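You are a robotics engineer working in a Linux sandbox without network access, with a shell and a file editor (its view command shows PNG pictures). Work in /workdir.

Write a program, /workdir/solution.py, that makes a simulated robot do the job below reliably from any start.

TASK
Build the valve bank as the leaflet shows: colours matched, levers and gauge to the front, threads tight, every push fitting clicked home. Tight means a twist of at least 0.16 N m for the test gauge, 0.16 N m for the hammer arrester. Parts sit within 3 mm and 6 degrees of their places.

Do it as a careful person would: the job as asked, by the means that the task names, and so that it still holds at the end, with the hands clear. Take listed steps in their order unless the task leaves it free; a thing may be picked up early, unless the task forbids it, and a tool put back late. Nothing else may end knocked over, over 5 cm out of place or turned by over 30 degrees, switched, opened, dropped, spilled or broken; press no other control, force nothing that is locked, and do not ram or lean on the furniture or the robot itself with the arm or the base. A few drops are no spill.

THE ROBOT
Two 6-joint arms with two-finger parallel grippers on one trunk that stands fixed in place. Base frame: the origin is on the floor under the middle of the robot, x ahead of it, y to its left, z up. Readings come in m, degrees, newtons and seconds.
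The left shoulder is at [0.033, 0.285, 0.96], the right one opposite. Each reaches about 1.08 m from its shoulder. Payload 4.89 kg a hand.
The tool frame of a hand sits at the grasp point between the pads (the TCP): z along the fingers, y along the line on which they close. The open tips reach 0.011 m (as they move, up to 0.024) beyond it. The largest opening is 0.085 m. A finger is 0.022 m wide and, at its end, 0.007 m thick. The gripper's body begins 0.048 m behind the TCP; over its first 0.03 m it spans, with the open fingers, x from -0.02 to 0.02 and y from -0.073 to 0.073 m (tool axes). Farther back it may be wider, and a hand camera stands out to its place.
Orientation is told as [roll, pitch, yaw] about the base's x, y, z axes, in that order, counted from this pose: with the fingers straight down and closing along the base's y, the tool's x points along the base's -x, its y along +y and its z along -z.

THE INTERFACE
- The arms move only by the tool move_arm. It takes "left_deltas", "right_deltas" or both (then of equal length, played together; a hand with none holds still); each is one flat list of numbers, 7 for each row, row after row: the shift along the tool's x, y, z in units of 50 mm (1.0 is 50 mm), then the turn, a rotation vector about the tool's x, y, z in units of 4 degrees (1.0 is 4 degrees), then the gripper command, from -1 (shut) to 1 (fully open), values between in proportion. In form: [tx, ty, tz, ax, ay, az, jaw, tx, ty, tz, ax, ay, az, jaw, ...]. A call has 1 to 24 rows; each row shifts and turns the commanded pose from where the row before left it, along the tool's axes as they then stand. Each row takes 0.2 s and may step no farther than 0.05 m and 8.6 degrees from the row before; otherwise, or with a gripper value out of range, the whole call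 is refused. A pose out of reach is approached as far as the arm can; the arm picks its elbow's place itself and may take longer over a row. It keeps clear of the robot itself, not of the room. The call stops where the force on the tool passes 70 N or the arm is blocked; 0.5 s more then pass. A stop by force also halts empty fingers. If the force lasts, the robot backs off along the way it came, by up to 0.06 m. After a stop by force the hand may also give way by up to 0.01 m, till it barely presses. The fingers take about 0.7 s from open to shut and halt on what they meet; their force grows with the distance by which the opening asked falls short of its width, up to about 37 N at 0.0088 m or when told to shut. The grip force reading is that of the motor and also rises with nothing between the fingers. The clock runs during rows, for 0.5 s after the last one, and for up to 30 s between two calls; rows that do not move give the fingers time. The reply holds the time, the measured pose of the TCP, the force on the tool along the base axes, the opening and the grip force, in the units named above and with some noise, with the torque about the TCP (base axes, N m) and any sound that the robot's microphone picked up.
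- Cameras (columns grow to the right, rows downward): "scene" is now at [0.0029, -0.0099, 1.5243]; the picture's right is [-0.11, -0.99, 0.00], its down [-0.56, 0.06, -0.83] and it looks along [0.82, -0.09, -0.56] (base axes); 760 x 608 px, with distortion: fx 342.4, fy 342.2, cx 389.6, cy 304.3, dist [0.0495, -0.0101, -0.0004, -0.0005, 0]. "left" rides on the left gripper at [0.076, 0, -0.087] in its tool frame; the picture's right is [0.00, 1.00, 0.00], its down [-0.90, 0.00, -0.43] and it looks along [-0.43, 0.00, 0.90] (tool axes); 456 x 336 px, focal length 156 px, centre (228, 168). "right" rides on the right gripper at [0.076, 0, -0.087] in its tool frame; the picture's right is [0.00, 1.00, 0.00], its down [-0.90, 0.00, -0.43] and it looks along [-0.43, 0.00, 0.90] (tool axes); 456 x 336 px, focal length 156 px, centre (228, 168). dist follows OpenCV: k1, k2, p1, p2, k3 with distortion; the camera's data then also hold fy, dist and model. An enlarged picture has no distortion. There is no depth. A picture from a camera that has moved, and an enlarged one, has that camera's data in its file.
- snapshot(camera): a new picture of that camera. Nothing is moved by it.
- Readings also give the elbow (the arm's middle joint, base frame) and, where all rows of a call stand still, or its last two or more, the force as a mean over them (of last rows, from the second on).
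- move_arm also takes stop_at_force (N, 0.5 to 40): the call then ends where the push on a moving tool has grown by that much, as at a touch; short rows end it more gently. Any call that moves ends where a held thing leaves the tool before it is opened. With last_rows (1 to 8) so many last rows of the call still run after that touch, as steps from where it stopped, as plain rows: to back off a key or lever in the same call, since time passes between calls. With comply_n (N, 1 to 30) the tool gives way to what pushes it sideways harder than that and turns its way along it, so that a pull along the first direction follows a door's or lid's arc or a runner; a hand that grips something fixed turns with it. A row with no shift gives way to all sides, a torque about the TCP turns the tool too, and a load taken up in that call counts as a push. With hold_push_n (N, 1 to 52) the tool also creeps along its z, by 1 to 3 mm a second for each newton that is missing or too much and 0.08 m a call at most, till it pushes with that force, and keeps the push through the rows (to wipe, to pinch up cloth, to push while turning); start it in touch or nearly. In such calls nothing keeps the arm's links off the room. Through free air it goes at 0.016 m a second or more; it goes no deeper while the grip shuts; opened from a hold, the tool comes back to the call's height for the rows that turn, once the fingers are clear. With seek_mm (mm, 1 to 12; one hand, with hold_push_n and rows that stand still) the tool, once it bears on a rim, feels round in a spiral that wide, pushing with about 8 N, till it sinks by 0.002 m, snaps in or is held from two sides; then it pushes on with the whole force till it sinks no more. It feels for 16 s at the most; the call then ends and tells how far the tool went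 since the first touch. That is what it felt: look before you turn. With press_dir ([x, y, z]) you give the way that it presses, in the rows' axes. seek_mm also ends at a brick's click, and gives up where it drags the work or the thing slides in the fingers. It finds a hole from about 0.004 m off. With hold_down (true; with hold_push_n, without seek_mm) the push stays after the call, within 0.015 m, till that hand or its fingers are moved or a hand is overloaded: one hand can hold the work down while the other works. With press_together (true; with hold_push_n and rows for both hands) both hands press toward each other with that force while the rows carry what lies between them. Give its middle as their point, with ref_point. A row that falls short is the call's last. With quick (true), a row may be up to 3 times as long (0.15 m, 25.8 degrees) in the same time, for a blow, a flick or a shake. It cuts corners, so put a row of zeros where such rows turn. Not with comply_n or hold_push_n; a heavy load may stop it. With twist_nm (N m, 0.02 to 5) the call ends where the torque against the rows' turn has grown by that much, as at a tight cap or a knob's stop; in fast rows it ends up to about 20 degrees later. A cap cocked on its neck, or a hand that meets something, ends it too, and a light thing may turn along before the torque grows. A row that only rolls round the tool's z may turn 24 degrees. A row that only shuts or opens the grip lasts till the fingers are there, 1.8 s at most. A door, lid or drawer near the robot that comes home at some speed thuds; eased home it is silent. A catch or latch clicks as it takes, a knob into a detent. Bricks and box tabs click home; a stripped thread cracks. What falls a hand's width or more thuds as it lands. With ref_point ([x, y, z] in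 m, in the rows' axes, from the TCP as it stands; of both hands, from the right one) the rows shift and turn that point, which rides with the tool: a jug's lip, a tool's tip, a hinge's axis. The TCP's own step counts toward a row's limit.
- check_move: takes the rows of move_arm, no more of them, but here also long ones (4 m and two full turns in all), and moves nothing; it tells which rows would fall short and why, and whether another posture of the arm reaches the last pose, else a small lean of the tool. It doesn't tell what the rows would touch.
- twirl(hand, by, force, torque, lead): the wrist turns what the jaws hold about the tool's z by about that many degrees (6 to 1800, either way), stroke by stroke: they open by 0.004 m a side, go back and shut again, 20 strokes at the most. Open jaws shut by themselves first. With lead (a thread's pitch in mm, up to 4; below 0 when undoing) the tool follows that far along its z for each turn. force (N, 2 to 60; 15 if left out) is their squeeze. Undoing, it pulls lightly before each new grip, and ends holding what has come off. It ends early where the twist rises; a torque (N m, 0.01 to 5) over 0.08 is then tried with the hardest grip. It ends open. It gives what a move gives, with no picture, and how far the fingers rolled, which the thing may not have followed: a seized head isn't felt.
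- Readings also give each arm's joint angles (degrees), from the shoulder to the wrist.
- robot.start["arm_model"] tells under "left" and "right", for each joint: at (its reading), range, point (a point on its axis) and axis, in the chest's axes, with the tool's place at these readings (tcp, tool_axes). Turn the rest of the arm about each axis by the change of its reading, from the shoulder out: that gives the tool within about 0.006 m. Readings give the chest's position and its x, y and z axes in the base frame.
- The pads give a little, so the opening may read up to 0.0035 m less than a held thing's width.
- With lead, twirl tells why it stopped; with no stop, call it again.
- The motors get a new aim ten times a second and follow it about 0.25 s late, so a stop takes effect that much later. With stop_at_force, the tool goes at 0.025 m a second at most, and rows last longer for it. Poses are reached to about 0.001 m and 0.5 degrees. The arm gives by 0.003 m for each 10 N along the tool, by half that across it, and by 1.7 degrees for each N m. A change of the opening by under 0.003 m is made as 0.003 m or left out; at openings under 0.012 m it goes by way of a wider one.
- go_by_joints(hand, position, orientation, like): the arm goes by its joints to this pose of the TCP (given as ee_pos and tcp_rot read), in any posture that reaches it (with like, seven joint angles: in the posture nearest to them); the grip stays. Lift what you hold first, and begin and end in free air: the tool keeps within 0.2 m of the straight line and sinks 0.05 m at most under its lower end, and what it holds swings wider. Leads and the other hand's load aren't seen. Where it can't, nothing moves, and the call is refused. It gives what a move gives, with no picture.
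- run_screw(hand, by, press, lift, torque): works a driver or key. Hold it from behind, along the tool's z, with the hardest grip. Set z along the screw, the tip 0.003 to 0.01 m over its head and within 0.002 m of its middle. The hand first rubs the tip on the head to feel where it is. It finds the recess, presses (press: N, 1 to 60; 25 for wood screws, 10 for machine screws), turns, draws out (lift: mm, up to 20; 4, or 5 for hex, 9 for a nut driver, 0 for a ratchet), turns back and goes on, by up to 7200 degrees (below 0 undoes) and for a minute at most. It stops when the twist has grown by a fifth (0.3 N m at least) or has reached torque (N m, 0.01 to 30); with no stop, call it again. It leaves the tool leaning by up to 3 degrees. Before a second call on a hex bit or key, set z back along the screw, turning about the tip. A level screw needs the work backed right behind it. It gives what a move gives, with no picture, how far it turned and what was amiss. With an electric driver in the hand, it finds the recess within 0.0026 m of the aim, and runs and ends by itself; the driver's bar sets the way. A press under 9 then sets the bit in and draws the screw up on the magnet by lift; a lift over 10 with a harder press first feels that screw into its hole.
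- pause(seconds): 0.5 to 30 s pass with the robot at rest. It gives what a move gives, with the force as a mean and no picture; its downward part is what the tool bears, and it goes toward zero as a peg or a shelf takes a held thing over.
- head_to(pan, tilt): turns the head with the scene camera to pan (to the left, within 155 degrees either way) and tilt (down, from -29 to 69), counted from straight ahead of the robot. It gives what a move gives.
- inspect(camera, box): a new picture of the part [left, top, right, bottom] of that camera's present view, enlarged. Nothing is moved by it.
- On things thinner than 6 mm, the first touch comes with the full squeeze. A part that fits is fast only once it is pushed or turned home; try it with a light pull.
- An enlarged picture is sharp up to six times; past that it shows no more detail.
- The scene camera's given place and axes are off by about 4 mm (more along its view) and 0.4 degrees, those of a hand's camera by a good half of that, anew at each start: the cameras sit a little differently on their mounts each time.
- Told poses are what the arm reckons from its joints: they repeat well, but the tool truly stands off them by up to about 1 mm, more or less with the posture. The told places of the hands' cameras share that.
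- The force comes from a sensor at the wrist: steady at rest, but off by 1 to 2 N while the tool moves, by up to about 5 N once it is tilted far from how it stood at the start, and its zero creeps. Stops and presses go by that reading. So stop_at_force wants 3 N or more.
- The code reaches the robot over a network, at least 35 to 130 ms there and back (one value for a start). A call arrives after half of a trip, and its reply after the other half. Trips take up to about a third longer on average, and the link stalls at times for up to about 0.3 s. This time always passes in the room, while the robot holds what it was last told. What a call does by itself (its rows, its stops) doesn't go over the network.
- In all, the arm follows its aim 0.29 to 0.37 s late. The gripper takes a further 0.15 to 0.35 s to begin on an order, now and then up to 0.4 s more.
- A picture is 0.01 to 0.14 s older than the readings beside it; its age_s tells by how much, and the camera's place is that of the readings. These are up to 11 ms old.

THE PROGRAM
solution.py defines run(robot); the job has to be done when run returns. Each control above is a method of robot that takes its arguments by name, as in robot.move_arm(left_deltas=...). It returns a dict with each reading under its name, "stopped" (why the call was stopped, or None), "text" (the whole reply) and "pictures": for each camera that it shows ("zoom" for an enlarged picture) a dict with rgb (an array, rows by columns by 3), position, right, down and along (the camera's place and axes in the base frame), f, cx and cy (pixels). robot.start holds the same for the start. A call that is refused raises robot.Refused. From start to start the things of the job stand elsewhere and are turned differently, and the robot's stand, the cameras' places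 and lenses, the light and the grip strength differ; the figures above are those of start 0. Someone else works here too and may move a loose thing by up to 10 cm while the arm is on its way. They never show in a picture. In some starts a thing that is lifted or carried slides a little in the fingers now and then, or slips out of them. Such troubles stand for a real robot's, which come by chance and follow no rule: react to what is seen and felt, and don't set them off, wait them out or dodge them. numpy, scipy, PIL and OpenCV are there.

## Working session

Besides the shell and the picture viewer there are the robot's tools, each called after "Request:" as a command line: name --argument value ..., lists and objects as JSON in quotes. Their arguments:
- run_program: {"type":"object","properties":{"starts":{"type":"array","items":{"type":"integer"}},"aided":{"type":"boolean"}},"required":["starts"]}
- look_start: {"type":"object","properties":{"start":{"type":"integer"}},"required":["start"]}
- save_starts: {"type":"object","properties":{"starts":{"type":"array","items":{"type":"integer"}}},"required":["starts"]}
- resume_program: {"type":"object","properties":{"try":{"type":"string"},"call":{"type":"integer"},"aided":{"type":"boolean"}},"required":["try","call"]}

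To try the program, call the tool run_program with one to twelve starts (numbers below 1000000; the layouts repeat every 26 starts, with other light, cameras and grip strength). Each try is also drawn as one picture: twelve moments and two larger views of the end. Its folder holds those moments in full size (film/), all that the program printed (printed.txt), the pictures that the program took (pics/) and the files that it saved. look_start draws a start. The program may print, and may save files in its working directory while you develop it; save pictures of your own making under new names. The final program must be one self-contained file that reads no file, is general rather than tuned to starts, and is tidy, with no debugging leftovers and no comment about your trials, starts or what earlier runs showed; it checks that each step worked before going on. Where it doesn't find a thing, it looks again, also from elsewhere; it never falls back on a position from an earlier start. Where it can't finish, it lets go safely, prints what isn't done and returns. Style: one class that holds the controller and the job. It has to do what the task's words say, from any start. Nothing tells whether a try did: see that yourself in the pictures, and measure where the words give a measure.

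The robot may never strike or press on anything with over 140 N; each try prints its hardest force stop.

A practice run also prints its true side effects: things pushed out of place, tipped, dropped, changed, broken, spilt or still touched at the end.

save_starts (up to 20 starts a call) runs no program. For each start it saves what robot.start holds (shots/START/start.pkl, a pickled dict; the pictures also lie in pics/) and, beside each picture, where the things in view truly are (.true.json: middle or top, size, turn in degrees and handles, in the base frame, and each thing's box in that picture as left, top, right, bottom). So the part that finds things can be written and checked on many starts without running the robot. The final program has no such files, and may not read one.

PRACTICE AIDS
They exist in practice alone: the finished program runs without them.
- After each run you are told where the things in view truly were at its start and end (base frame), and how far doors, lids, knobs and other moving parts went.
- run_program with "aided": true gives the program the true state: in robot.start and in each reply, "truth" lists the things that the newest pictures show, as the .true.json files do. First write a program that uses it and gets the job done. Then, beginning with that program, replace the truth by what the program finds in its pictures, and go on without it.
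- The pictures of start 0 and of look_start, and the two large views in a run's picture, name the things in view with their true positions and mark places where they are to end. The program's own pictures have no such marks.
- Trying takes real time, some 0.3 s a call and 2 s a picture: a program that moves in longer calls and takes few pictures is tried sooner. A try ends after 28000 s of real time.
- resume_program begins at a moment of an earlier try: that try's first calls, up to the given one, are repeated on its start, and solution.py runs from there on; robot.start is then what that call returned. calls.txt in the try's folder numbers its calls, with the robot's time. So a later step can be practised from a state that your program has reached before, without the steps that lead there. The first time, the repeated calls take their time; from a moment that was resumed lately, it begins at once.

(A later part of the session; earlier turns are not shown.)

```bash
cd /workdir/dev && ls -la && cat build.sh && wc -l p*.py && cat p1*.py p2*.py
```

```text
total 264
drwxr-xr-x  2 agent agent  4096 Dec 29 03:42 .
drwxr-xr-x 10 agent agent  4096 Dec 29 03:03 ..
-rw-r--r--  1 agent agent  2656 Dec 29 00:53 base0.py
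-rwxr-xr-x  1 agent agent   435 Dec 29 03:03 build.sh
-rw-r--r--  1 agent agent   869 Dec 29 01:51 crude.py
-rw-r--r--  1 agent agent  4785 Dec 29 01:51 e1.py
-rw-r--r--  1 agent agent  4627 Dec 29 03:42 lib.py
-rw-r--r--  1 agent agent   688 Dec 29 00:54 mont.py
-rw-r--r--  1 agent agent  7629 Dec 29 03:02 p1_geom.py
-rw-r--r--  1 agent agent  5656 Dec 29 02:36 p2_arm.py
-rw-r--r--  1 agent agent  9186 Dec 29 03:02 p3_see.py
-rw-r--r--  1 agent agent  4403 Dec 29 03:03 p4_parts.py
-rw-r--r--  1 agent agent 14565 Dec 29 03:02 p5_find.py
-rw-r--r--  1 agent agent 16916 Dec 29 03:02 p6_plan.py
-rw-r--r--  1 agent agent 28483 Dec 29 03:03 p7_robot.py
-rw-r--r--  1 agent agent  9075 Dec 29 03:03 p8_dev.py
-rw-r--r--  1 agent agent  3676 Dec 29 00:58 shapefit.py
-rw-r--r--  1 agent agent   734 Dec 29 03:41 sheet.py
-rw-r--r--  1 agent agent   273 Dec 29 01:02 show.py
-rw-r--r--  1 agent agent  1128 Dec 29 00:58 t1.py
-rw-r--r--  1 agent agent   545 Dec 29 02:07 t10.py
-rw-r--r--  1 agent agent   673 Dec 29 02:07 t11.py
-rw-r--r--  1 agent agent   733 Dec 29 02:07 t11b.py
-rw-r--r--  1 agent agent  1070 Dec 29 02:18 t12.py
-rw-r--r--  1 agent agent   326 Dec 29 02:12 t13.py
-rw-r--r--  1 agent agent   617 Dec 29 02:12 t14.py
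-rw-r--r--  1 agent agent  1621 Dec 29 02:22 t15.py
-rw-r--r--  1 agent agent   295 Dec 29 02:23 t16.py
-rw-r--r--  1 agent agent  3630 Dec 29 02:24 t17.py
-rw-r--r--  1 agent agent   668 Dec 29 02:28 t18.py
-rw-r--r--  1 agent agent   840 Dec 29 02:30 t19.py
-rw-r--r--  1 agent agent  2257 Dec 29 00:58 t2.py
-rw-r--r--  1 agent agent  2387 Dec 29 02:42 t20.py
-rw-r--r--  1 agent agent  1352 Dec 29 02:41 t21.py
-rw-r--r--  1 agent agent  2792 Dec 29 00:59 t2b.py
-rw-r--r--  1 agent agent  3862 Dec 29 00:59 t3.py
-rw-r--r--  1 agent agent  1549 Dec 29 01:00 t4.py
-rw-r--r--  1 agent agent  3878 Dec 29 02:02 t5.py
-rw-r--r--  1 agent agent   478 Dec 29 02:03 t6.py
-rw-r--r--  1 agent agent  2267 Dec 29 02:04 t7.py
-rw-r--r--  1 agent agent  1480 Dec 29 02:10 t8.py
-rw-r--r--  1 agent agent   355 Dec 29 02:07 t9.py
-rw-r--r--  1 agent agent   560 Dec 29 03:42 u1.py
-rw-r--r--  1 agent agent  2869 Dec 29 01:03 xp.py
#!/bin/bash
# usage: build.sh [final] ["extra python line" ...]
cd /workdir/dev
if [ "$1" = final ]; then cat p1_geom.py p2_arm.py p3_see.py p4_parts.py p5_find.py p6_plan.py p7_robot.py > ../solution.py
else cat p1_geom.py p2_arm.py p3_see.py p4_parts.py p5_find.py p6_plan.py p7_robot.py p8_dev.py > ../solution.py; for l in "$@"; do echo "$l" >> ../solution.py; done; fi
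python3 -m py_compile ../solution.py && wc -l ../solution.py
  185 p1_geom.py
  107 p2_arm.py
  169 p3_see.py
   83 p4_parts.py
  262 p5_find.py
  310 p6_plan.py
  541 p7_robot.py
  293 p8_dev.py
 1950 total
import functools
import heapq
import itertools
from collections import Counter
from types import SimpleNamespace as Record

import cv2
import numpy as np
from scipy.spatial.transform import Rotation

MM = 0.001
X, Y, Z = np.eye(3)


# ---------------------------------------------------------------- frames

def unit(v):
    v = np.asarray(v, float)
    return v / np.maximum(np.linalg.norm(v, axis=-1, keepdims=True), 1e-12)


def dot(a, b):
    return (a * b).sum(-1)


def frame(origin=(0, 0, 0), axes=np.eye(3)):
    """A 4 x 4 pose from its origin and the matrix of its axes."""
    pose = np.eye(4)
    pose[:3, :3], pose[:3, 3] = axes, origin
    return pose


def shift(x=0.0, y=0.0, z=0.0):
    return frame((x, y, z))


def turn(axis, degrees):
    return frame(axes=Rotation.from_rotvec(unit(axis) * np.radians(degrees)).as_matrix())


def nudge(step):
    """The pose of a shift (m) and a rotation vector (radians)."""
    return frame(step[:3], cv2.Rodrigues(np.array(step[3:6], float))[0])


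def inverse(pose):
    return frame(-pose[:3, :3].T @ pose[:3, 3], pose[:3, :3].T)


def carry(pose, points):
    return np.asarray(points, float) @ pose[:3, :3].T + pose[:3, 3]


def aimed(origin, z, x):
    """The pose whose z axis is given and whose x axis is as near as can be to x."""
    z = unit(z)
    y = unit(np.cross(z, x))
    return frame(origin, np.column_stack([np.cross(y, z), y, z]))


def heading(degrees):
    return np.array([np.cos(np.radians(degrees)), np.sin(np.radians(degrees)), 0.0])


def angle(a, b):
    return np.degrees(np.arccos(np.clip(unit(a) @ unit(b), -1, 1)))


def rotation_between(a, b):
    """Rotation vector, in a's axes and in degrees, that turns pose a to pose b."""
    return Rotation.from_matrix(a[:3, :3].T @ b[:3, :3]).as_rotvec(degrees=True)


def differ(a, b, distance, degrees):
    """Whether two poses are farther apart than a distance or an angle."""
    return np.linalg.norm(a[:3, 3] - b[:3, 3]) > distance or np.linalg.norm(rotation_between(a, b)) > degrees


# ---------------------------------------------------------------- shapes made of convex solids

def solid(paint, z0, z1, r0, r1=None, sides=24, at=np.eye(4), rims=(True, True), stretch=(1, 1)):
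    """A prism or frustum about z, given in mm, with its face planes and its edges."""
    turns = (np.arange(sides) + 0.5) * 2 * np.pi / sides
    ring = np.column_stack([np.cos(turns) * stretch[0], np.sin(turns) * stretch[1]])
    low = carry(at, np.column_stack([ring * r0, np.full(sides, z0)]) * MM)
    high = carry(at, np.column_stack([ring * (r0 if r1 is None else r1), np.full(sides, z1)]) * MM)
    low_next, high_next = np.roll(low, -1, 0), np.roll(high, -1, 0)
    flanks = unit(np.cross(low_next - low, high - low))
    up = np.tile(at[:3, 2], (sides, 1))
    normals = np.vstack([flanks, -up[:1], up[:1]])
    corners = np.vstack([low, high])
    return Record(paint=paint, corners=corners, normals=normals, middle=corners.mean(0),
                  radius=np.linalg.norm(corners - corners.mean(0), axis=1).max(),
                  offsets=(normals * np.vstack([low, low[:1], high[:1]])).sum(1),
                  a=np.vstack([low, low, high]), b=np.vstack([high, low_next, high_next]),
                  face1=np.vstack([flanks] * 3), face2=np.vstack([np.roll(flanks, 1, 0), -up, up]),
                  sharp=np.repeat([sides <= 6, *rims], sides),
                  usable=np.repeat([True, *rims], sides))


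def block(paint, xs, ys, zs, at=np.eye(4)):
    half = (xs[1] - xs[0]) / 2, (ys[1] - ys[0]) / 2
    return solid(paint, *zs, np.sqrt(2), sides=4, stretch=half,
                 at=at @ shift(np.mean(xs) * MM, np.mean(ys) * MM))


def lathe(paint, profile, at=np.eye(4)):
    """The solids of a turned part whose profile is a list of (height, radius)."""
    slopes = [np.degrees(np.arctan2(r1 - r0, z1 - z0)) for (z0, r0), (z1, r1) in zip(profile, profile[1:])]
    rims = [True] + [abs(a - b) > 30 for a, b in zip(slopes, slopes[1:])] + [True]
    return [solid(paint, z0, z1, r0, r1, at=at, rims=rims[i:i + 2])
            for i, ((z0, r0), (z1, r1)) in enumerate(zip(profile, profile[1:]))]


def mouth(z, radius, up=True, at=np.eye(4)):
    """The opening of a bore, as a thin disc on an end face."""
    z0, z1 = (z - 0.1, z + 0.02) if up else (z - 0.02, z + 0.1)
    return solid("bore", z0, z1, radius, at=at, rims=(not up, up))


def shape(*solids):
    merged = {key: np.concatenate([getattr(s, key) for s in solids])
              for key in ("corners", "a", "b", "face1", "face2", "sharp", "usable")}
    lengths = np.linalg.norm(merged["b"] - merged["a"], axis=1)
    beads = [np.linspace(a, b, 2 + int(n / (7 * MM))) for a, b, n in zip(merged["a"], merged["b"], lengths)]
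    beads = np.vstack(beads)
    beads = beads[np.unique(np.round(beads / (3 * MM)), axis=0, return_index=True)[1]]
    low, high = merged["corners"].min(0), merged["corners"].max(0)
    return Record(solids=solids, beads=beads, middle=(low + high) / 2, half=(high - low) / 2, **merged,
                  normals=np.vstack([s.normals for s in solids]), offsets=np.concatenate([s.offsets for s in solids]),
                  first_planes=np.cumsum([0] + [len(s.offsets) for s in solids[:-1]]))


def placed(name, body, pose):
    return Record(name=name, body=body, pose=pose)


def middle_of(thing):
    return carry(thing.pose, thing.body.middle)


def hides(body, points, eye):
    """Which points a shape hides from an eye, all in the shape's frame."""
    hidden = np.zeros(len(points), bool)
    ways = unit(eye - points)
    for s in body.solids:
        near = np.flatnonzero(np.linalg.norm(np.cross(ways, s.middle - eye), axis=1) < s.radius)
        if len(near):
            room = s.offsets - 0.15 * MM - points[near] @ s.normals.T
            rate = (eye - points[near]) @ s.normals.T
            cut = room / np.where(np.abs(rate) < 1e-12, 1e-12, rate)
            hidden[near] |= np.where(rate < 0, cut, 0).max(1) < np.where(rate >= 0, cut, 1).min(1)
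    return hidden


def outline(body, eye, spacing):
    """Points on the edges that show from an eye, and the edge of each."""
    front1 = (body.face1 * (eye - body.a)).sum(1) > 0
    front2 = (body.face2 * (eye - body.a)).sum(1) > 0
    edges = np.flatnonzero(body.usable & ((front1 != front2) | (body.sharp & front1)))
    counts = np.maximum(1, np.round(np.linalg.norm(body.b - body.a, axis=1)[edges] / spacing)).astype(int)
    edge = np.repeat(edges, counts)
    along = (np.arange(len(edge)) - np.repeat(np.cumsum(counts) - counts, counts) + 0.5) / np.repeat(counts, counts)
    points = body.a[edge] + (body.b - body.a)[edge] * along[:, None]
    seen = ~hides(body, points, eye)
    return points[seen], edge[seen]


def clearance(body, points):
    """For each point its distance from the shape (a lower bound; negative inside)."""
    return np.maximum.reduceat(points @ body.normals.T - body.offsets, body.first_planes, axis=1).min(1)


def gap(first, first_pose, second, second_pose, enough=0.03):
    """About how far two placed shapes are apart, up to a distance that is enough."""
    least = enough
    relative = inverse(first_pose) @ second_pose
    apart = np.abs(carry(relative, second.middle) - first.middle) - first.half - np.abs(relative[:3, :3]) @ second.half
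    if apart.max() > enough:
        return enough
    for body, points in ((first, carry(relative, second.beads)), (second, carry(inverse(relative), first.beads))):
        points = points[(np.abs(points - body.middle) < body.half + least).all(1)]
        if len(points):
            least = min(least, clearance(body, points).min())
    return least


# ---------------------------------------------------------------- the arms

HANDS = ("left", "right")
SIDE = {"left": 1, "right": -1}
DOWN = np.diag([-1.0, 1.0, -1.0])
UPPER_ARM, FOREARM, SIDESTEP, WRIST_LINK, HAND_LENGTH = 0.425, 0.392, 0.134, 0.100, 0.242
FULL_OPENING = 0.085


def other(hand):
    return "right" if hand == "left" else "left"


def shoulder(hand):
    return np.array([0.06, 0.42 * SIDE[hand], 0.96])


def posture(hand, pose):
    """The elbow-up posture for a tool pose, or for each of many. Its slack is how far (degrees) it is from any limit."""
    side, x, z = SIDE[hand], pose[..., :3, 0], pose[..., :3, 2]
    knuckle = pose[..., :3, 3] - HAND_LENGTH * z
    dx, dy, _ = (knuckle - shoulder(hand)).T
    pan = (np.arctan2(dy, dx) + side * np.arcsin(np.minimum(1, SIDESTEP / np.hypot(dx, dy))))[..., None]
    ahead, across = np.cos(pan) * X + np.sin(pan) * Y, np.cos(pan) * Y - np.sin(pan) * X
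    link = unit(dot(z, ahead)[..., None] * Z - z[..., 2:] * ahead)
    wrist = knuckle - WRIST_LINK * link + side * SIDESTEP * across
    out, up = dot(wrist - shoulder(hand), ahead), wrist[..., 2] - shoulder(hand)[2]
    bend = np.arccos(np.clip((out ** 2 + up ** 2 - UPPER_ARM ** 2 - FOREARM ** 2) / (2 * UPPER_ARM * FOREARM), -1, 1))
    lean = np.arctan2(out, up) - np.arctan2(FOREARM * np.sin(bend), UPPER_ARM + FOREARM * np.cos(bend))
    elbow = shoulder(hand) + UPPER_ARM * (np.sin(lean)[..., None] * ahead + np.cos(lean)[..., None] * Z)
    roll = np.degrees(np.arctan2(-side * dot(link, pose[..., :3, 1]), -dot(link, x)))
    fold, bend = np.degrees(lean + bend + np.arctan2(link[..., 2], dot(link, ahead))), np.degrees(bend)
    slack = np.min([bend - 14, 150 - bend, 172 - abs(roll), fold + 20, 205 - fold,
                    70 - abs(np.degrees(np.arcsin(np.clip(dot(z, across), -1, 1))))], axis=0)
    return Record(slack=slack, roll=roll, link=link, elbow=elbow, wrist=wrist, knuckle=knuckle,
                  hub=knuckle - WRIST_LINK * link)


def rolled(hand, origin, z, roll):
    """The tool pose with this place and direction at which the last joint reads roll."""
    pose = aimed(origin, z, np.cross(z, [0.3, 0.9, 0.1]))
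    return aimed(origin, z, -posture(hand, pose).link) @ turn(Z, -SIDE[hand] * roll)


def route(hand, start, goal, pace=0.04, swing=7.5):
    """Tool poses in a straight line to a goal, rolling the way that the last joint allows."""
    rolls = posture(hand, start).roll, posture(hand, goal).roll
    count = max(1, np.linalg.norm(goal[:3, 3] - start[:3, 3]) / pace)
    while True:
        shares = np.linspace(0, 1, int(np.ceil(count)) + 1)
        poses = [rolled(hand, start[:3, 3] * (1 - s) + goal[:3, 3] * s, start[:3, 2] * (1 - s) + goal[:3, 2] * s,
                        rolls[0] * (1 - s) + rolls[1] * s) for s in shares]
        widest = max(np.linalg.norm(rotation_between(a, b)) for a, b in zip(poses, poses[1:]))
        if widest <= swing:
            return poses[1:]
        count = max(count + 1, count * widest / swing)


def line(start, goal, pace=0.04, swing=7.5):
    """Tool poses in a straight line to a goal that is turned only a little."""
    spin = rotation_between(start, goal)
    count = int(np.ceil(max(1, np.linalg.norm(goal[:3, 3] - start[:3, 3]) / pace, np.linalg.norm(spin) / swing)))
    return [frame(start[:3, 3] * (1 - s) + goal[:3, 3] * s, start[:3, :3]) @ nudge([0, 0, 0, *np.radians(spin) * s])
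            for s in np.linspace(0, 1, count + 1)[1:]]


def tip_reach(opening):
    """How far the fingertips reach beyond the TCP at an opening."""
    return np.sqrt(0.0575 ** 2 - (opening / 2 - 0.0057) ** 2) - 0.033


@functools.lru_cache(maxsize=None)
def gripper(opening_mm):
    """The shape of a hand, in its tool frame."""
    half, tip = opening_mm / 2, tip_reach(opening_mm * MM) / MM

    def link(start, end, width, at):
        span = np.subtract(end, start)
        at = at @ aimed((0, start[0] * MM, start[1] * MM), (0, *span), X)
        return block("black", (-width, width), (-6, 6), (-5, np.hypot(*span) + 5), at)

    solids = [block("black", (-20, 20), (-24, 24), (-70, -49)), block("black", (-22, 22), (-42, 42), (-96, -64)),
              solid("black", -200, -94, 39, sides=12), block("black", (-52, -26), (-17, 17), (-124, -84)),
              block("camera", (62, 100), (-17, 17), (-118, -80)), block("camera", (30, 64), (-6, 6), (-126, -104))]
    for at in (np.eye(4), turn(Z, 180)):
        joint, knuckle = (half + 7.5, tip - 44.5), (half + 25.5, tip - 51)
        crank = (55 + opening_mm / 12, -63.5 - opening_mm * 0.28)
        solids += [block("pad", (-11, 11), (half, half + 7), (tip - 37.5, tip), at),
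                   block("black", (-8, 8), (half + 7, half + 12.5), (tip - 42, tip - 5), at),
                   link((13.2, -77.5), joint, 19, at), link(joint, knuckle, 14, at), link(crank, knuckle, 14, at)]
    return shape(*solids)


def arm_spheres(hand, pose):
    """Middles and radii of spheres that cover the forearm and the wrist."""
    arm = posture(hand, pose)
    chain = [arm.elbow, arm.wrist, arm.hub, arm.knuckle, pose[:3, 3] - 0.16 * pose[:3, 2]]
    middles = [a + (b - a) * s for a, b, n in zip(chain, chain[1:], (6, 2, 2, 2)) for s in np.arange(n) / n]
    return np.array(middles + chain[-1:]), np.array([0.06] * 10 + [0.05, 0.045, 0.04])


def grasp_at(height, azimuth, tilt, depth=0.012):
    """A tool pose in a part's frame. The pads close across the part's axis at this height, the
    hand coming from above (tilt 0) or from the side (tilt 90) and pointing along the azimuth."""
    return shift(z=height) @ turn(Z, azimuth) @ turn(Y, -tilt) @ frame(axes=DOWN) @ shift(z=-depth)
```

```bash
cd /workdir/dev && cat p3*.py
```

```text
# ---------------------------------------------------------------- pictures and edges

def joined(pictures):
    """One picture out of enlargements that were taken from the same place."""
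    f = pictures[0]["f"]
    scales = [f / p["f"] for p in pictures]
    corners = np.array([[-p["cx"] * s, -p["cy"] * s] for p, s in zip(pictures, scales)])
    low = corners.min(0)
    size = (corners.max(0) - low + pictures[0]["rgb"].shape[1::-1]).astype(int)
    rgb = np.full((size[1], size[0], 3), np.median(pictures[0]["rgb"], axis=(0, 1)), np.uint8)
    for p, s, corner in zip(pictures, scales, corners):
        warp = np.column_stack([s * np.eye(2), corner - low + (s - 1) / 2])
        cv2.warpAffine(p["rgb"], warp, tuple(size), rgb, cv2.INTER_LINEAR, cv2.BORDER_TRANSPARENT)
    return {**pictures[0], "rgb": rgb, "cx": -low[0], "cy": -low[1]}


def told_pose(picture):
    axes = Rotation.from_matrix(np.column_stack([picture[key] for key in ("right", "down", "along")]))
    return frame(picture["position"], axes.as_matrix())


def make_view(picture, camera):
    """A picture made ready for measuring. The camera holds its mount's correction and the table's grey."""
    tone = np.log(cv2.GaussianBlur(picture["rgb"].astype(np.float32), (0, 0), 0.8) + 10)
    if camera.grey is None:
        camera.grey = np.median(tone, axis=(0, 1))
    return Record(camera=camera, told=told_pose(picture), f=picture["f"], tone=tone,
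                  centre=np.array([picture["cx"], picture["cy"]]) - 0.5, size=np.array(tone.shape[1::-1]),
                  blind=np.zeros(tone.shape[:2], np.uint8), paints={})


def eye_of(view):
    return view.told @ view.camera.mount


def project(view, points):
    local = carry(inverse(eye_of(view)), points)
    return view.centre + view.f * local[..., :2] / np.maximum(local[..., 2:], 0.01)


def tones_at(view, points):
    """The tones of a view at those of some points that it shows."""
    spots = project(view, points).round().astype(int)
    u, v = spots[((spots >= 0) & (spots < view.size)).all(1)].T
    return view.tone[v, u][view.blind[v, u] == 0]


def on_level(view, pixel, height):
    """Where the ray through a pixel meets a level plane."""
    eye = eye_of(view)
    ray = eye[:3, :3] @ [*((pixel - view.centre) / view.f), 1]
    return eye[:3, 3] + ray * (np.asarray(height)[..., None] - eye[2, 3]) / min(ray[2], -0.05)


def shade(mask, view, solids, pose, margin=1):
    """Fill in a mask where placed solids show."""
    eye = eye_of(view)
    for s in solids:
        corners = carry(pose, s.corners)
        corners = corners[(corners - eye[:3, 3]) @ eye[:3, 2] > 0.02]
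        if len(corners) > 2:
            hull = cv2.convexHull(np.clip(project(view, corners), -8000, 8000).round().astype(np.int32))
            cv2.fillConvexPoly(mask, hull, 1)
            cv2.polylines(mask, [hull], True, 1, 2 * margin + 1)


def nearest_edges(view, spots, normals, reach):
    """For each spot the offset (pixels) along its normal to the likeliest edge, and that edge's contrast."""
    steps = np.arange(-np.ceil(reach) - 1, np.ceil(reach) + 1.01, 0.5)
    profile = 0
    for aside in (-1.5, 0, 1.5):
        grid = (spots + aside * normals[:, ::-1] * [-1, 1])[:, None] + steps[:, None] * normals[:, None]
        profile = profile + cv2.remap(view.tone, grid.astype(np.float32), None, cv2.INTER_LINEAR,
                                      borderMode=cv2.BORDER_REPLICATE) / 3
    profile = np.exp(profile / 2)
    change = 2 * (profile[:, 2:] - profile[:, :-2]) / np.exp(view.camera.grey / 2)
    light = change.mean(2, keepdims=True)
    contrast = np.sqrt(light[..., 0] ** 2 + 2 * ((change - light) ** 2).sum(2))
    before, here, after = contrast[:, :-2], contrast[:, 1:-1], contrast[:, 2:]
    peaks, steps = np.where((here >= after) & (here > before), here, 0), steps[2:-2]
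    best = np.arange(len(spots)), (np.sqrt(peaks) * np.exp(-(steps / reach) ** 2)).argmax(1)
    bend = np.minimum(before - 2 * here + after, -1e-9)[best]
    return steps[best[1]] + np.clip(0.25 * (before - after)[best] / bend, -0.5, 0.5), peaks[best]


def edge_terms(body, pose, view, reach, blockers=()):
    """How a placed shape's outline misses the edges of a view, looking as far as reach (m) from it."""
    eye = eye_of(view)
    spacing = max(1.5 * MM, body.half.max() / 50)
    points, edge = outline(body, carry(inverse(pose), eye[:3, 3]), spacing)
    points, tangents = carry(pose, points), unit(body.b - body.a)[edge] @ pose[:3, :3].T
    depth, spots = (points - eye[:3, 3]) @ eye[:3, 2], project(view, points)
    seen = (depth > 0.03) & ((spots > 3) & (spots < view.size - 4)).all(1)
    seen[seen] = view.blind[tuple(spots[seen, ::-1].round().astype(int).T)] == 0
    for thing in blockers:
        inward = inverse(thing.pose)
        seen[seen] = ~hides(thing.body, carry(inward, points[seen]), carry(inward, eye[:3, 3]))
    if seen.sum() < 8:
        return None
    points, tangents, depth, spots = points[seen], tangents[seen], depth[seen], spots[seen]
    along = project(view, points + tangents * 1e-4) - spots
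    normals = unit(along[:, ::-1] * [-1, 1])
    scale = view.f / depth
    pixels = max(1.6, reach * np.median(scale))
    miss, contrast = nearest_edges(view, spots, normals, pixels)
    length = np.minimum(np.linalg.norm(along, axis=1) / 1e-4 / scale, 1)
    slope = np.column_stack([normals, -((spots - view.centre) / view.f * normals).sum(1)]) * scale[:, None]
    support = np.clip((contrast - 0.012) / 0.04, 0, 1) * np.maximum(0, 1 - (miss / pixels) ** 2) ** 2
    return Record(points=points, slope=slope @ eye[:3, :3].T, miss=miss, support=support, length=length,
                  weight=support * length / 3, share=seen.mean())


def moved(pose, step, pivot):
    return frame(pivot) @ nudge(step) @ frame(-pivot) @ pose


def fit(body, pose, views, play, reaches=(3, 2, 1.3, 0.8, 0.6), blockers=()):
    """Move a shape till its outline lies on the views' edges. Play is how far it may be expected to move:
    mm along and degrees about the base's axes. Gives the pose and the share of the outline that is confirmed."""
    stiffness = 1 / np.square(np.multiply(play, [MM] * 3 + [np.radians(1)] * 3))
    total, confirmed = np.zeros(6), 0.0
    for reach in reaches:
        pivot = carry(pose, body.middle)
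        terms = [t for t in (edge_terms(body, pose, v, reach * MM, blockers) for v in views) if t]
        if not terms:
            return pose, 0.0
        rows = np.vstack([np.hstack([t.slope, np.cross(t.points - pivot, t.slope)]) for t in terms])
        weight, miss, length = (np.concatenate([getattr(t, k) for t in terms]) for k in ("weight", "miss", "length"))
        step = np.linalg.solve(rows.T * weight @ rows + np.diag(stiffness), rows.T @ (weight * miss) - stiffness * total)
        pose, total, confirmed = moved(pose, step, pivot), total + step, 3 * weight.sum() / length.sum()
    return pose, confirmed


def register(view, things, blockers):
    """Shift a view's camera till the outlines of some things lie on its edges. Gives that shift as a pose."""
    total = np.zeros(3)
    for reach in (2.5, 1.6, 1, 0.7, 0.6):
        terms = [edge_terms(t.body, t.pose, view, reach * MM, [b for b in things + blockers if b is not t]) for t in things]
        normal = np.eye(3) / MM ** 2 + sum(t.slope.T * t.weight @ t.slope for t in terms if t)
        step = np.linalg.solve(normal, -total / MM ** 2 - sum(t.slope.T @ (t.weight * t.miss) for t in terms if t))
        view.told, total = frame(step) @ view.told, total + step
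    return frame(total)


def calibrate(body, pose, views, reaches=(7, 5, 4, 3, 2, 1.5, 1, 0.8, 0.8)):
    """Fit a shape that stands on the table together with the mounts of the cameras that see it."""
    cameras = list({id(v.camera): v.camera for v in views}.values())
    plays = [[50, 50, 0.01, 0.002, 0.002, 5]] + [c.play for c in cameras]
    stiffness = 1 / np.square(np.multiply(plays, [MM] * 3 + [np.radians(1)] * 3)).ravel()
    for reach in reaches:
        total = np.concatenate([np.zeros(6)] + [[*c.mount[:3, 3], *np.radians(rotation_between(np.eye(4), c.mount))]
                                                for c in cameras])
        normal, pull, confirmed = np.diag(stiffness), -stiffness * total, []
        for view in views:
            t, eye = edge_terms(body, pose, view, reach * MM), eye_of(view)
            if t:
                rows, first = np.zeros((len(t.miss), len(total))), 6 + 6 * [c is view.camera for c in cameras].index(True)
                rows[:, :6] = np.hstack([t.slope, np.cross(t.points - pose[:3, 3], t.slope)])
                rows[:, first:first + 6] = -np.hstack([t.slope @ eye[:3, :3],
                                                       np.cross(t.points - eye[:3, 3], t.slope) @ eye[:3, :3]])
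                normal, pull = normal + rows.T * t.weight @ rows, pull + rows.T @ (t.weight * t.miss)
                confirmed.append(t.support.mean())
        steps = np.linalg.solve(normal, pull).reshape(-1, 6)
        pose = moved(pose, steps[0], pose[:3, 3])
        for camera, step in zip(cameras, steps[1:]):
            camera.mount = camera.mount @ nudge(step)
    return pose, confirmed
```

```bash
cd /workdir/dev && cat p4*.py p5*.py
```

```text
# ---------------------------------------------------------------- the things of the job
# A part's frame lies at its lower end as it is built in: z up along its axis, x to the back.

TABLE = 0.740
COLOURS = ("red", "blue", "green", "yellow")
STUBS = dict(zip(COLOURS, (90, 30, -30, -90)))
PORTS = {"gauge": 162, "arrester": -162}


def kind_of(name):
    return name.split()[-1]


def unspun(name, pose, reference):
    """A part's pose. A round part, whose turn about its axis can't be seen, keeps that of the reference."""
    return pose if kind_of(name) in ("valve", "gauge") else aimed(pose[:3, 3], pose[:3, 2], reference[:3, 0])


def manifold_shape():
    along = shift(z=28 * MM) @ turn(X, -90)
    solids = [block("steel", (-54.6, 34.6), (-209.8, 209.8), (0, 3.6)),
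              solid("copper", -181, 181, 13.4, at=along, rims=(False, False))]
    for colour, y in STUBS.items():
        at = shift(y=y * MM)
        solids += [solid("copper", 38, 50, 10.2, at=at, rims=(False, False)), mouth(72, 5.7, at=at),
                   solid("copper", 50, 72, 7.45, at=at, rims=(False, True)),
                   block(colour, (-49.7, -28.3), (-25.7, 25.7), (3.6, 3.8), at)]
    for y in PORTS.values():
        side, at = np.sign(y), shift(y=y * MM)
        solids += [solid("brass", 36, 58, 11.05, at=at, rims=(False, True)), mouth(58, 7.45, at=at),
                   block("black", (-19.4, 19.4), (-7.4, 7.4), (3.6, 28.8), shift(y=side * 125 * MM)),
                   solid("brass", *sorted((side * 180.8, side * 199.6)), 15.3, sides=6, at=along @ turn(Z, 30))]
    return shape(*solids)


def valve_shape(colour):
    return shape(*lathe("grey", [(0, 12.6), (17.7, 12.6), (22, 13.6), (34.1, 13.6), (38.4, 12.6), (56.1, 12.6)]),
                 mouth(56.1, 9.5), mouth(0, 9.5, False),
                 solid("grey", 12, 17.7, 6, at=shift(z=28 * MM) @ turn(Y, -90), rims=(False, False)),
                 block(colour, (-23.7, -17.7), (-4.6, 4.6), (14.6, 49.5)))


def gauge_shape():
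    at = shift(z=46 * MM) @ turn(Y, 90)
    return shape(solid("brass", 0, 11.8, 5.95), solid("brass", 11.8, 22, 9.85, sides=6, at=turn(Z, 30)),
                 solid("black", -9.9, 9.9, 25, sides=40, at=at),
                 solid("dial", -10, -9.5, 22, sides=40, at=at, rims=(True, False)))


def arrester_shape():
    return shape(solid("brass", 0, 12.3, 5.95), solid("brass", 12.3, 21.9, 9.55, sides=12),
                 *lathe("copper", [(21.9, 7.7), (27.8, 13.3), (85.1, 13.3), (91.3, 10.7), (94, 4)]))


MANIFOLD = manifold_shape()
RACK = shape(block("wood", (-145, 145), (-90, 90), (0, 14)),
             *(solid("wood", 14, 28, 7, at=shift(x * MM, -50 * MM), rims=(False, True)) for x in (-105, -35, 35, 105)))
HOLDER = shape(block("wood", (-30, 30), (-85, 85), (0, 12)),
               *(solid("wood", 12, 24, 12, at=shift(y=y * MM), rims=(False, True)) for y in (-45, 45)))
LEAFLET = shape(block("paper", (0, 2), (-212, 212), (0, 302), turn(Y, 30)), block("foot", (2, 190), (-212, 212), (0, 1)))
WALL = shape(block("wall", (-1000, 700), (-900, -770), (0, 900)))
BODIES = {"gauge": gauge_shape(), "arrester": arrester_shape(),
          "cover": shape(solid("black", 0, 13.6, 12.55), mouth(13.6, 9.5), mouth(0, 9.5, False)),
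          "stop": shape(*lathe("white", [(0, 12.65), (22.8, 12.65), (26.8, 9.05)]), mouth(0, 8.5, False)),
          **{f"{colour} valve": valve_shape(colour) for colour in COLOURS},
          **{f"{colour} tube": shape(solid(colour, 0, 74.6, 8), mouth(74.6, 5.8), mouth(0, 5.8, False))
             for colour in COLOURS}}


def leaflet_steps(site):
    """The steps of the job for a manifold at this pose, each a list of seats. A seat's travel is the
    way from where its part begins to go on till it is home; a cover is the one part that doesn't click."""
    def seat(name, y, home, entry, joint="push"):
        return Record(name=name, body=BODIES[name], pose=site @ shift(0, y * MM, home * MM),
                      travel=(entry - home) * MM, joint=joint, clicks=name != "cover", state="empty")

    return [[seat(name, y, 47.8, 58, "screw")] for name, y in PORTS.items()] + [
        [seat(f"{colour} valve", y, 54, 72) for colour, y in STUBS.items()],
        [seat(f"{colour} tube", y, 92, 110) for colour, y in STUBS.items()],
        [seat("cover", y, 110, 166.6) for y in STUBS.values()],
        [seat("stop", y, 149.5, 166.6) for y in STUBS.values()]]


# ---------------------------------------------------------------- finding things by their paint

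ANY = (-999, 999)
PAINTS = {  # brightness, saturation and hue against the table's grey, and what the paint counts for
    "red": (ANY, (0.55, 9), (-25, 20), 3), "blue": (ANY, (0.2, 9), (195, 255), 3),
    "green": (ANY, (0.3, 9), (62, 140), 3), "yellow": (ANY, (0.85, 9), (43, 62), 3),
    "copper": (ANY, (0.35, 1.1), (15, 34), 1), "brass": (ANY, (0.62, 1.35), (34, 53), 3),
    "wood": (ANY, (0.25, 0.68), (30, 47), 1), "black": ((-9, -0.2), (-9, 0.22), ANY, 1),
    "white": ((0.08, 9), (-9, 0.2), ANY, 1), "dial": ((0.08, 9), (-9, 0.22), ANY, 1),
    "table": ((-0.15, 0.12), (-9, 0.15), ANY, 0), "grey": ((-0.6, 9), (-9, 0.27), ANY, 0.7)}


def paint_map(view, paint):
    """For each pixel how well it suits a paint, from -1 to 1."""
    if not view.paints:
        tone = view.tone - view.camera.grey
        reddish, yellowish = tone @ np.float32([1, -0.5, -0.5]), tone @ np.float32([0, 0.866, -0.866])
        view.colour = tone.max(2), np.hypot(reddish, yellowish), (np.degrees(np.arctan2(yellowish, reddish)) + 60) % 360 - 60
    if paint not in view.paints:
        fits = [np.minimum(value - low, high - value) / soft
                for value, (low, high), soft in zip(view.colour, PAINTS[paint], (0.3, 0.1, 3))]
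        view.paints[paint] = np.clip(np.min(fits, axis=0), -0.7, 1) * (view.blind == 0)
    return view.paints[paint]


def globe(count):
    """Directions spread evenly over the sphere."""
    z = 1 - (2 * np.arange(count) + 1) / count
    turns = np.arange(count) * np.pi * (3 - np.sqrt(5))
    return np.column_stack([np.sqrt(1 - z * z) * np.cos(turns), np.sqrt(1 - z * z) * np.sin(turns), z])


VIEWPOINTS = globe(160)


def skin_of(body):
    """Spots on a shape's surface with their paints, and how much each counts as seen from each viewpoint."""
    if hasattr(body, "skin"):
        return body.skin
    chance, spots = np.random.default_rng(0), []
    for s in (s for s in body.solids if s.paint in PAINTS):
        n = len(s.corners) // 2
        low, high, flanks = s.corners[:n], s.corners[n:], s.normals[:n]
        low_next, high_next = np.roll(low, -1, 0), np.roll(high, -1, 0)
        faces = np.concatenate([np.stack(np.broadcast_arrays(*corners), 1) for corners in (
            (low, low_next, high), (low_next, high_next, high),
            (low, low_next, low.mean(0)), (high, high_next, high.mean(0)))])
        areas = np.linalg.norm(np.cross(faces[:, 1] - faces[:, 0], faces[:, 2] - faces[:, 0]), axis=1) / 2
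        count = int(areas.sum() * PAINTS[s.paint][3] / (np.linalg.norm(body.half) / 9) ** 2) + 12
        face = np.searchsorted(np.cumsum(areas), (np.arange(count) + 0.5) / count * areas.sum())
        normals = np.vstack([flanks, flanks, np.repeat(s.normals[n:], n, 0)])[face]
        points = (chance.dirichlet((1, 1, 1), count)[..., None] * faces[face]).sum(1)
        spots += [(p, normal, areas.sum() * PAINTS[s.paint][3] / count, s.paint) for p, normal in zip(points, normals)]
    points, normals, worth, paints = map(np.array, zip(*spots))
    counts = np.array([np.maximum(normals @ way, 0) * worth * ~hides(body, points + normals * 0.1 * MM, way)
                       for way in VIEWPOINTS])
    used = counts.any(0)
    paints, layer = np.unique(paints[used], return_inverse=True)
    body.skin = Record(points=points[used], paints=paints, layer=layer, counts=counts[:, used] / counts.sum(1).mean())
    return body.skin


def unexplained(view, paints, known):
    """The maps of some paints. Bare ground speaks against a paint; another thing, which may hide it, hardly does."""
    taken, boards = np.zeros_like(view.blind), np.zeros_like(view.blind)
    for thing in known:
        for s in thing.body.solids:
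            if s.paint != "steel":
                shade(boards if s.paint == "wood" else taken, view, [s], thing.pose)
    bare = np.where(boards, paint_map(view, "wood"), paint_map(view, "table")) > 0
    maps = np.array([paint_map(view, paint) for paint in paints], np.float32)
    maps = np.where(bare, np.minimum(maps, 0), np.maximum(maps, -0.25))
    maps[:, taken > 0] = -0.05
    maps[:, [0, -1]] = maps[:, :, [0, -1]] = 0
    return maps


def paint_scores(body, poses, views, maps, worth=1):
    """How well the views' colours suit a shape in each of many poses."""
    skin, scores = skin_of(body), 0
    for view, layers in zip(views, maps):
        local = inverse(eye_of(view)) @ poses
        ways = -np.einsum("nij,ni->nj", local[:, :3, :3], local[:, :3, 3]) - body.middle
        points = (local[:, :3, :3] @ skin.points.T + local[:, :3, 3:]).astype(np.float32)
        scale = view.f / np.maximum(points[:, 2], 0.01)
        u, v = (np.clip(points[:, i] * scale + view.centre[i] + 0.5, 0, view.size[i] - 1).astype(int) for i in (0, 1))
        scores = scores + (layers[skin.layer, v, u] * worth * skin.counts[(ways @ VIEWPOINTS.T).argmax(1)]).sum(1)
    return scores / len(views)


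def resting_poses(name):
    """The ways in which a thing can rest on level ground, the usual one first, each with its headings."""
    kind, round_about = kind_of(name), range(0, 360, 15)
    upright, upside_down = np.eye(4), turn(Y, 180)
    if kind == "manifold":
        return [(upright, range(-32, 33, 4))]
    if kind == "valve":
        return [(pose, round_about) for pose in (upright, upside_down, *(turn(Y, 90) @ turn(Z, r) for r in (111, -111)))]
    if kind == "gauge":
        return [(turn(Y, tilt) @ turn(Z, roll), round_about) for tilt, roll in ((90, 180), (90, 0), (66, 90), (66, -90), (0, 0))]
    standing, lying = [(upright, [0])] + [(upside_down, [0])] * (kind == "stop"), [(turn(Y, 90), round_about)]
    return lying + standing if kind == "arrester" else standing + lying


def ground(points, known):
    """The height of what lies under some points: the table, or a board or plate on it."""
    heights = np.full(len(points), TABLE)
    for thing in known:
        board = thing.body.solids[0]
        if board.paint in ("wood", "steel"):
            low, high = board.corners.min(0), board.corners.max(0)
            local = carry(inverse(thing.pose), points)[:, :2]
            heights[((local > low[:2]) & (local < high[:2])).all(1)] = TABLE + high[2]
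    return heights


def grounded(body, poses, known, leeway):
    """Poses shifted up or down to rest on the ground, or to within a leeway of that."""
    lowest = (poses[:, 2, :3] @ body.corners.T).min(1) + poses[:, 2, 3]
    under = ground(poses[:, :3, :3] @ body.middle + poses[:, :3, 3], known)
    poses[:, 2, 3] += np.clip(lowest, np.maximum(under - leeway, TABLE), under + leeway) - lowest
    return poses


def level_mask(view, corners):
    """The pixels that show a convex patch of the table."""
    mask = np.zeros_like(view.blind)
    shade(mask, view, [Record(corners=corners)], np.eye(4), 0)
    return mask


def paint_patches(name, body, view, layers, allowed):
    """The pixels at the largest patches of each paint of a thing, each with the middle of that paint on the thing."""
    skin = skin_of(body)
    scale = view.f / np.linalg.norm(on_level(view, view.size / 2, TABLE) - eye_of(view)[:3, 3])
    for i, paint in enumerate(skin.paints):
        if paint == "grey":
            layer = np.minimum(layers[i], paint_map(view, "white"))
        elif name == "manifold" and paint not in COLOURS:
            continue
        else:
            layer = layers[i]
        points = skin.points[skin.layer == i]
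        blur = 0.4 * np.linalg.norm(points.std(0)) * scale
        shrink = max(1, int(blur / 3))
        patch = cv2.resize(np.maximum(layer, 0) ** 2 * allowed, None, fx=1 / shrink, fy=1 / shrink, interpolation=cv2.INTER_AREA)
        patch = cv2.GaussianBlur(patch, (0, 0), blur / shrink) - 0.7 * cv2.GaussianBlur(patch, (0, 0), 3 * blur / shrink)
        for _ in range(4):
            _, strength, _, peak = cv2.minMaxLoc(patch)
            if strength < 0.015:
                break
            cv2.circle(patch, peak, int(3 * blur / shrink), 0, -1)
            yield (np.array(peak) + 0.5) * shrink, points.mean(0)


def laid_at(body, rest, headings, pixel, mark, view, known):
    """Resting poses, one for each heading, that put a mark on the shape at a pixel."""
    mark = carry(rest, mark)
    lift = mark[2] - carry(rest, body.corners)[:, 2].min()
    spot = on_level(view, pixel, ground(on_level(view, pixel, [TABLE + 0.01 + lift]), known)[0] + lift)
    return grounded(body, np.array([frame(spot) @ turn(Z, h) @ frame(-mark) @ rest for h in headings]), known, 0)


def improved(body, poses, rate, known, free):
    """Random search round each pose for a better paint score; free poses may tilt and leave the ground."""
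    chance, tries = np.random.default_rng(0), 40
    spread = np.array([7 * MM, 7 * MM, 5 * MM * free, 0.22 * free, 0.22 * free, 0.2]) * min(1, 0.05 / body.half.max()) ** np.repeat([-0.5, 0.7], 3)
    for share in (1, 1, 0.8, 0.6, 0.5, 0.4, 0.3, 0.2, 0.15):
        steps = chance.normal(size=(len(poses), tries, 6)) * spread * share
        steps[:, 0] = 0
        steps, trials = steps.reshape(-1, 6), np.repeat(poses, tries, 0)
        middles = trials[:, :3, :3] @ body.middle + trials[:, :3, 3]
        trials[:, :3, :3] = Rotation.from_rotvec(steps[:, 3:]).as_matrix() @ trials[:, :3, :3]
        trials[:, :3, 3] = middles + steps[:, :3] - trials[:, :3, :3] @ body.middle
        scores = rate(grounded(body, trials, known, 0.02 * free)).reshape(-1, tries)
        poses = trials[np.arange(len(poses)) * tries + scores.argmax(1)]
    return poses[np.argsort(-scores.max(1))]


def alike(body, first, second, within=4 * MM):
    """Whether two poses put a shape's paints in about the same places."""
    skin = skin_of(body)
    marks = [skin.points[skin.layer == i].mean(0) for i in range(len(skin.paints))] + [body.half * Z * 2, np.zeros(3)]
    return np.linalg.norm(carry(first, marks) - carry(second, marks), axis=1).max() < within


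def search(name, body, views, known, area, hints=()):
    """The pose of a thing over a patch of the table that the views bear out best, with a measure of trust."""
    skin = skin_of(body)
    maps = [unexplained(view, skin.paints, known) for view in views]
    rate = functools.partial(paint_scores, body, views=views, maps=maps)
    patches = list(paint_patches(name, body, views[-1], maps[-1], level_mask(views[-1], area)))
    free, candidates = len(views) > 1, list(hints)
    for rest, headings in resting_poses(name) if patches else ():
        guesses = [laid_at(body, rest, headings, *patch, views[-1], known) for patch in patches]
        guesses = np.vstack([poses[np.argsort(-rate(poses))[:3]] for poses in guesses])
        poses = improved(body, guesses[np.argsort(-rate(guesses))[:6]], rate, known, free)
        candidates += [pose for i, pose in enumerate(poses) if not any(alike(body, pose, p) for p in poses[:i])][:4]
    usual = resting_poses(name)[0][0][2, :3]
    outline_of_area, best = cv2.convexHull(np.float32(area[:, :2])), None
    for pose, reaches in itertools.product(candidates, ((3, 2, 1.3, 0.8), (9, 7, 5, 3, 2, 1.3, 0.8))):
        near = [t for t in known if gap(t.body, t.pose, body, pose, 0.08) < 0.08]
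        play = [5, 5, 5, 10, 10, 10] if free else [5, 5, 0.1, 0.1, 0.1, 8]
        pose, confirmed = fit(body, pose, views, play, reaches, near)
        overlap = -min([gap(t.body, t.pose, body, pose, 0) for t in near if t.name not in ("rack", "holder")], default=0)
        trust = confirmed + 0.5 * min(rate(pose[None])[0], 1) - 60 * max(0, overlap - 2 * MM)
        if angle(pose[2, :3], usual) < 25:
            trust *= 1.04 if free else 1.2
        if kind_of(name) == "valve":
            trust -= np.clip(0.4 - 5 * rate(pose[None], worth=skin.paints[skin.layer] != "grey")[0], 0, 0.5)
        inside = cv2.pointPolygonTest(outline_of_area, tuple(carry(pose, body.middle)[:2]), True) > -0.015
        if inside and (best is None or trust > best.trust):
            best = Record(name=name, body=body, pose=pose, trust=trust, confirmed=confirmed)
    return best


def find_parts(names, views, known, area, hints=(), least=0.5):
    """Parts over a patch of the table, the surest first, so that each bit of a view speaks for one part only."""
    names, found, best = list(names), [], {}
    while names:
        for name in sorted(set(names) - set(best)):
            best[name] = search(name, BODIES[name], views, known + found, area, [t.pose for t in hints if t.name == name])
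        part = max(filter(None, best.values()), key=lambda t: t.trust, default=None)
        if part is None or part.trust < least:
            break
        found.append(part)
        names.remove(part.name)
        best = {name: t for name, t in best.items()
                if name != part.name and not (t and np.linalg.norm(middle_of(t) - middle_of(part)) < 0.1)}
    return found


def find_fixture(name, body, view, known, area):
    """A board as the rectangle that covers most wood, or the leaflet as the long bright edge at its foot."""
    cell, reach = 2 * MM, np.array([350, 260])
    allowed = level_mask(view, area)
    if name == "leaflet":
        worth, height, size = np.clip((view.tone - view.camera.grey).min(2), 0, 0.6), TABLE, (212, 5)
    else:
        worth = np.float32(unexplained(view, ["wood"], known)[0] > 0)
        height, size = TABLE + body.solids[0].middle[2], (body.half[1::-1] * 2 / cell).astype(int)
    corners = np.float32([[0, 0], [1, 0], [0, 1], [1, 1]] * reach * 2)
    most, pose = 0, None
    for yaw in range(-50, 51, 2):
        def spots(cells):
            return carry(shift(*area.mean(0)[:2], height) @ turn(Z, yaw), (cells - reach) @ [Y, X] * cell)
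        warp = cv2.getPerspectiveTransform(np.float32(project(view, spots(corners))), corners)
        level, within = (cv2.warpPerspective(m, warp, tuple(2 * reach)) for m in (worth, allowed))
        score = cv2.blur(level, tuple(size))
        if name == "leaflet":
            score = np.roll(score, -3, 0) - np.roll(score, 3, 0)
        _, strength, _, peak = cv2.minMaxLoc(score * within)
        if strength > most:
            most, pose = strength, shift(*spots(np.array(peak))[:2], TABLE) @ turn(Z, yaw)
    if most < 0.2:
        return None
    fits = [fit(body, shift(x * MM, y * MM) @ pose, [view], [6, 6, 0.1, 0.1, 0.1, 2], (5, 4, 3, 2, 1.5))
            for x, y in itertools.product((-5, 0, 5), repeat=2)]
    pose, confirmed = max(fits, key=lambda f: f[1])
    return Record(name=name, body=body, pose=pose, trust=most, confirmed=confirmed)
```

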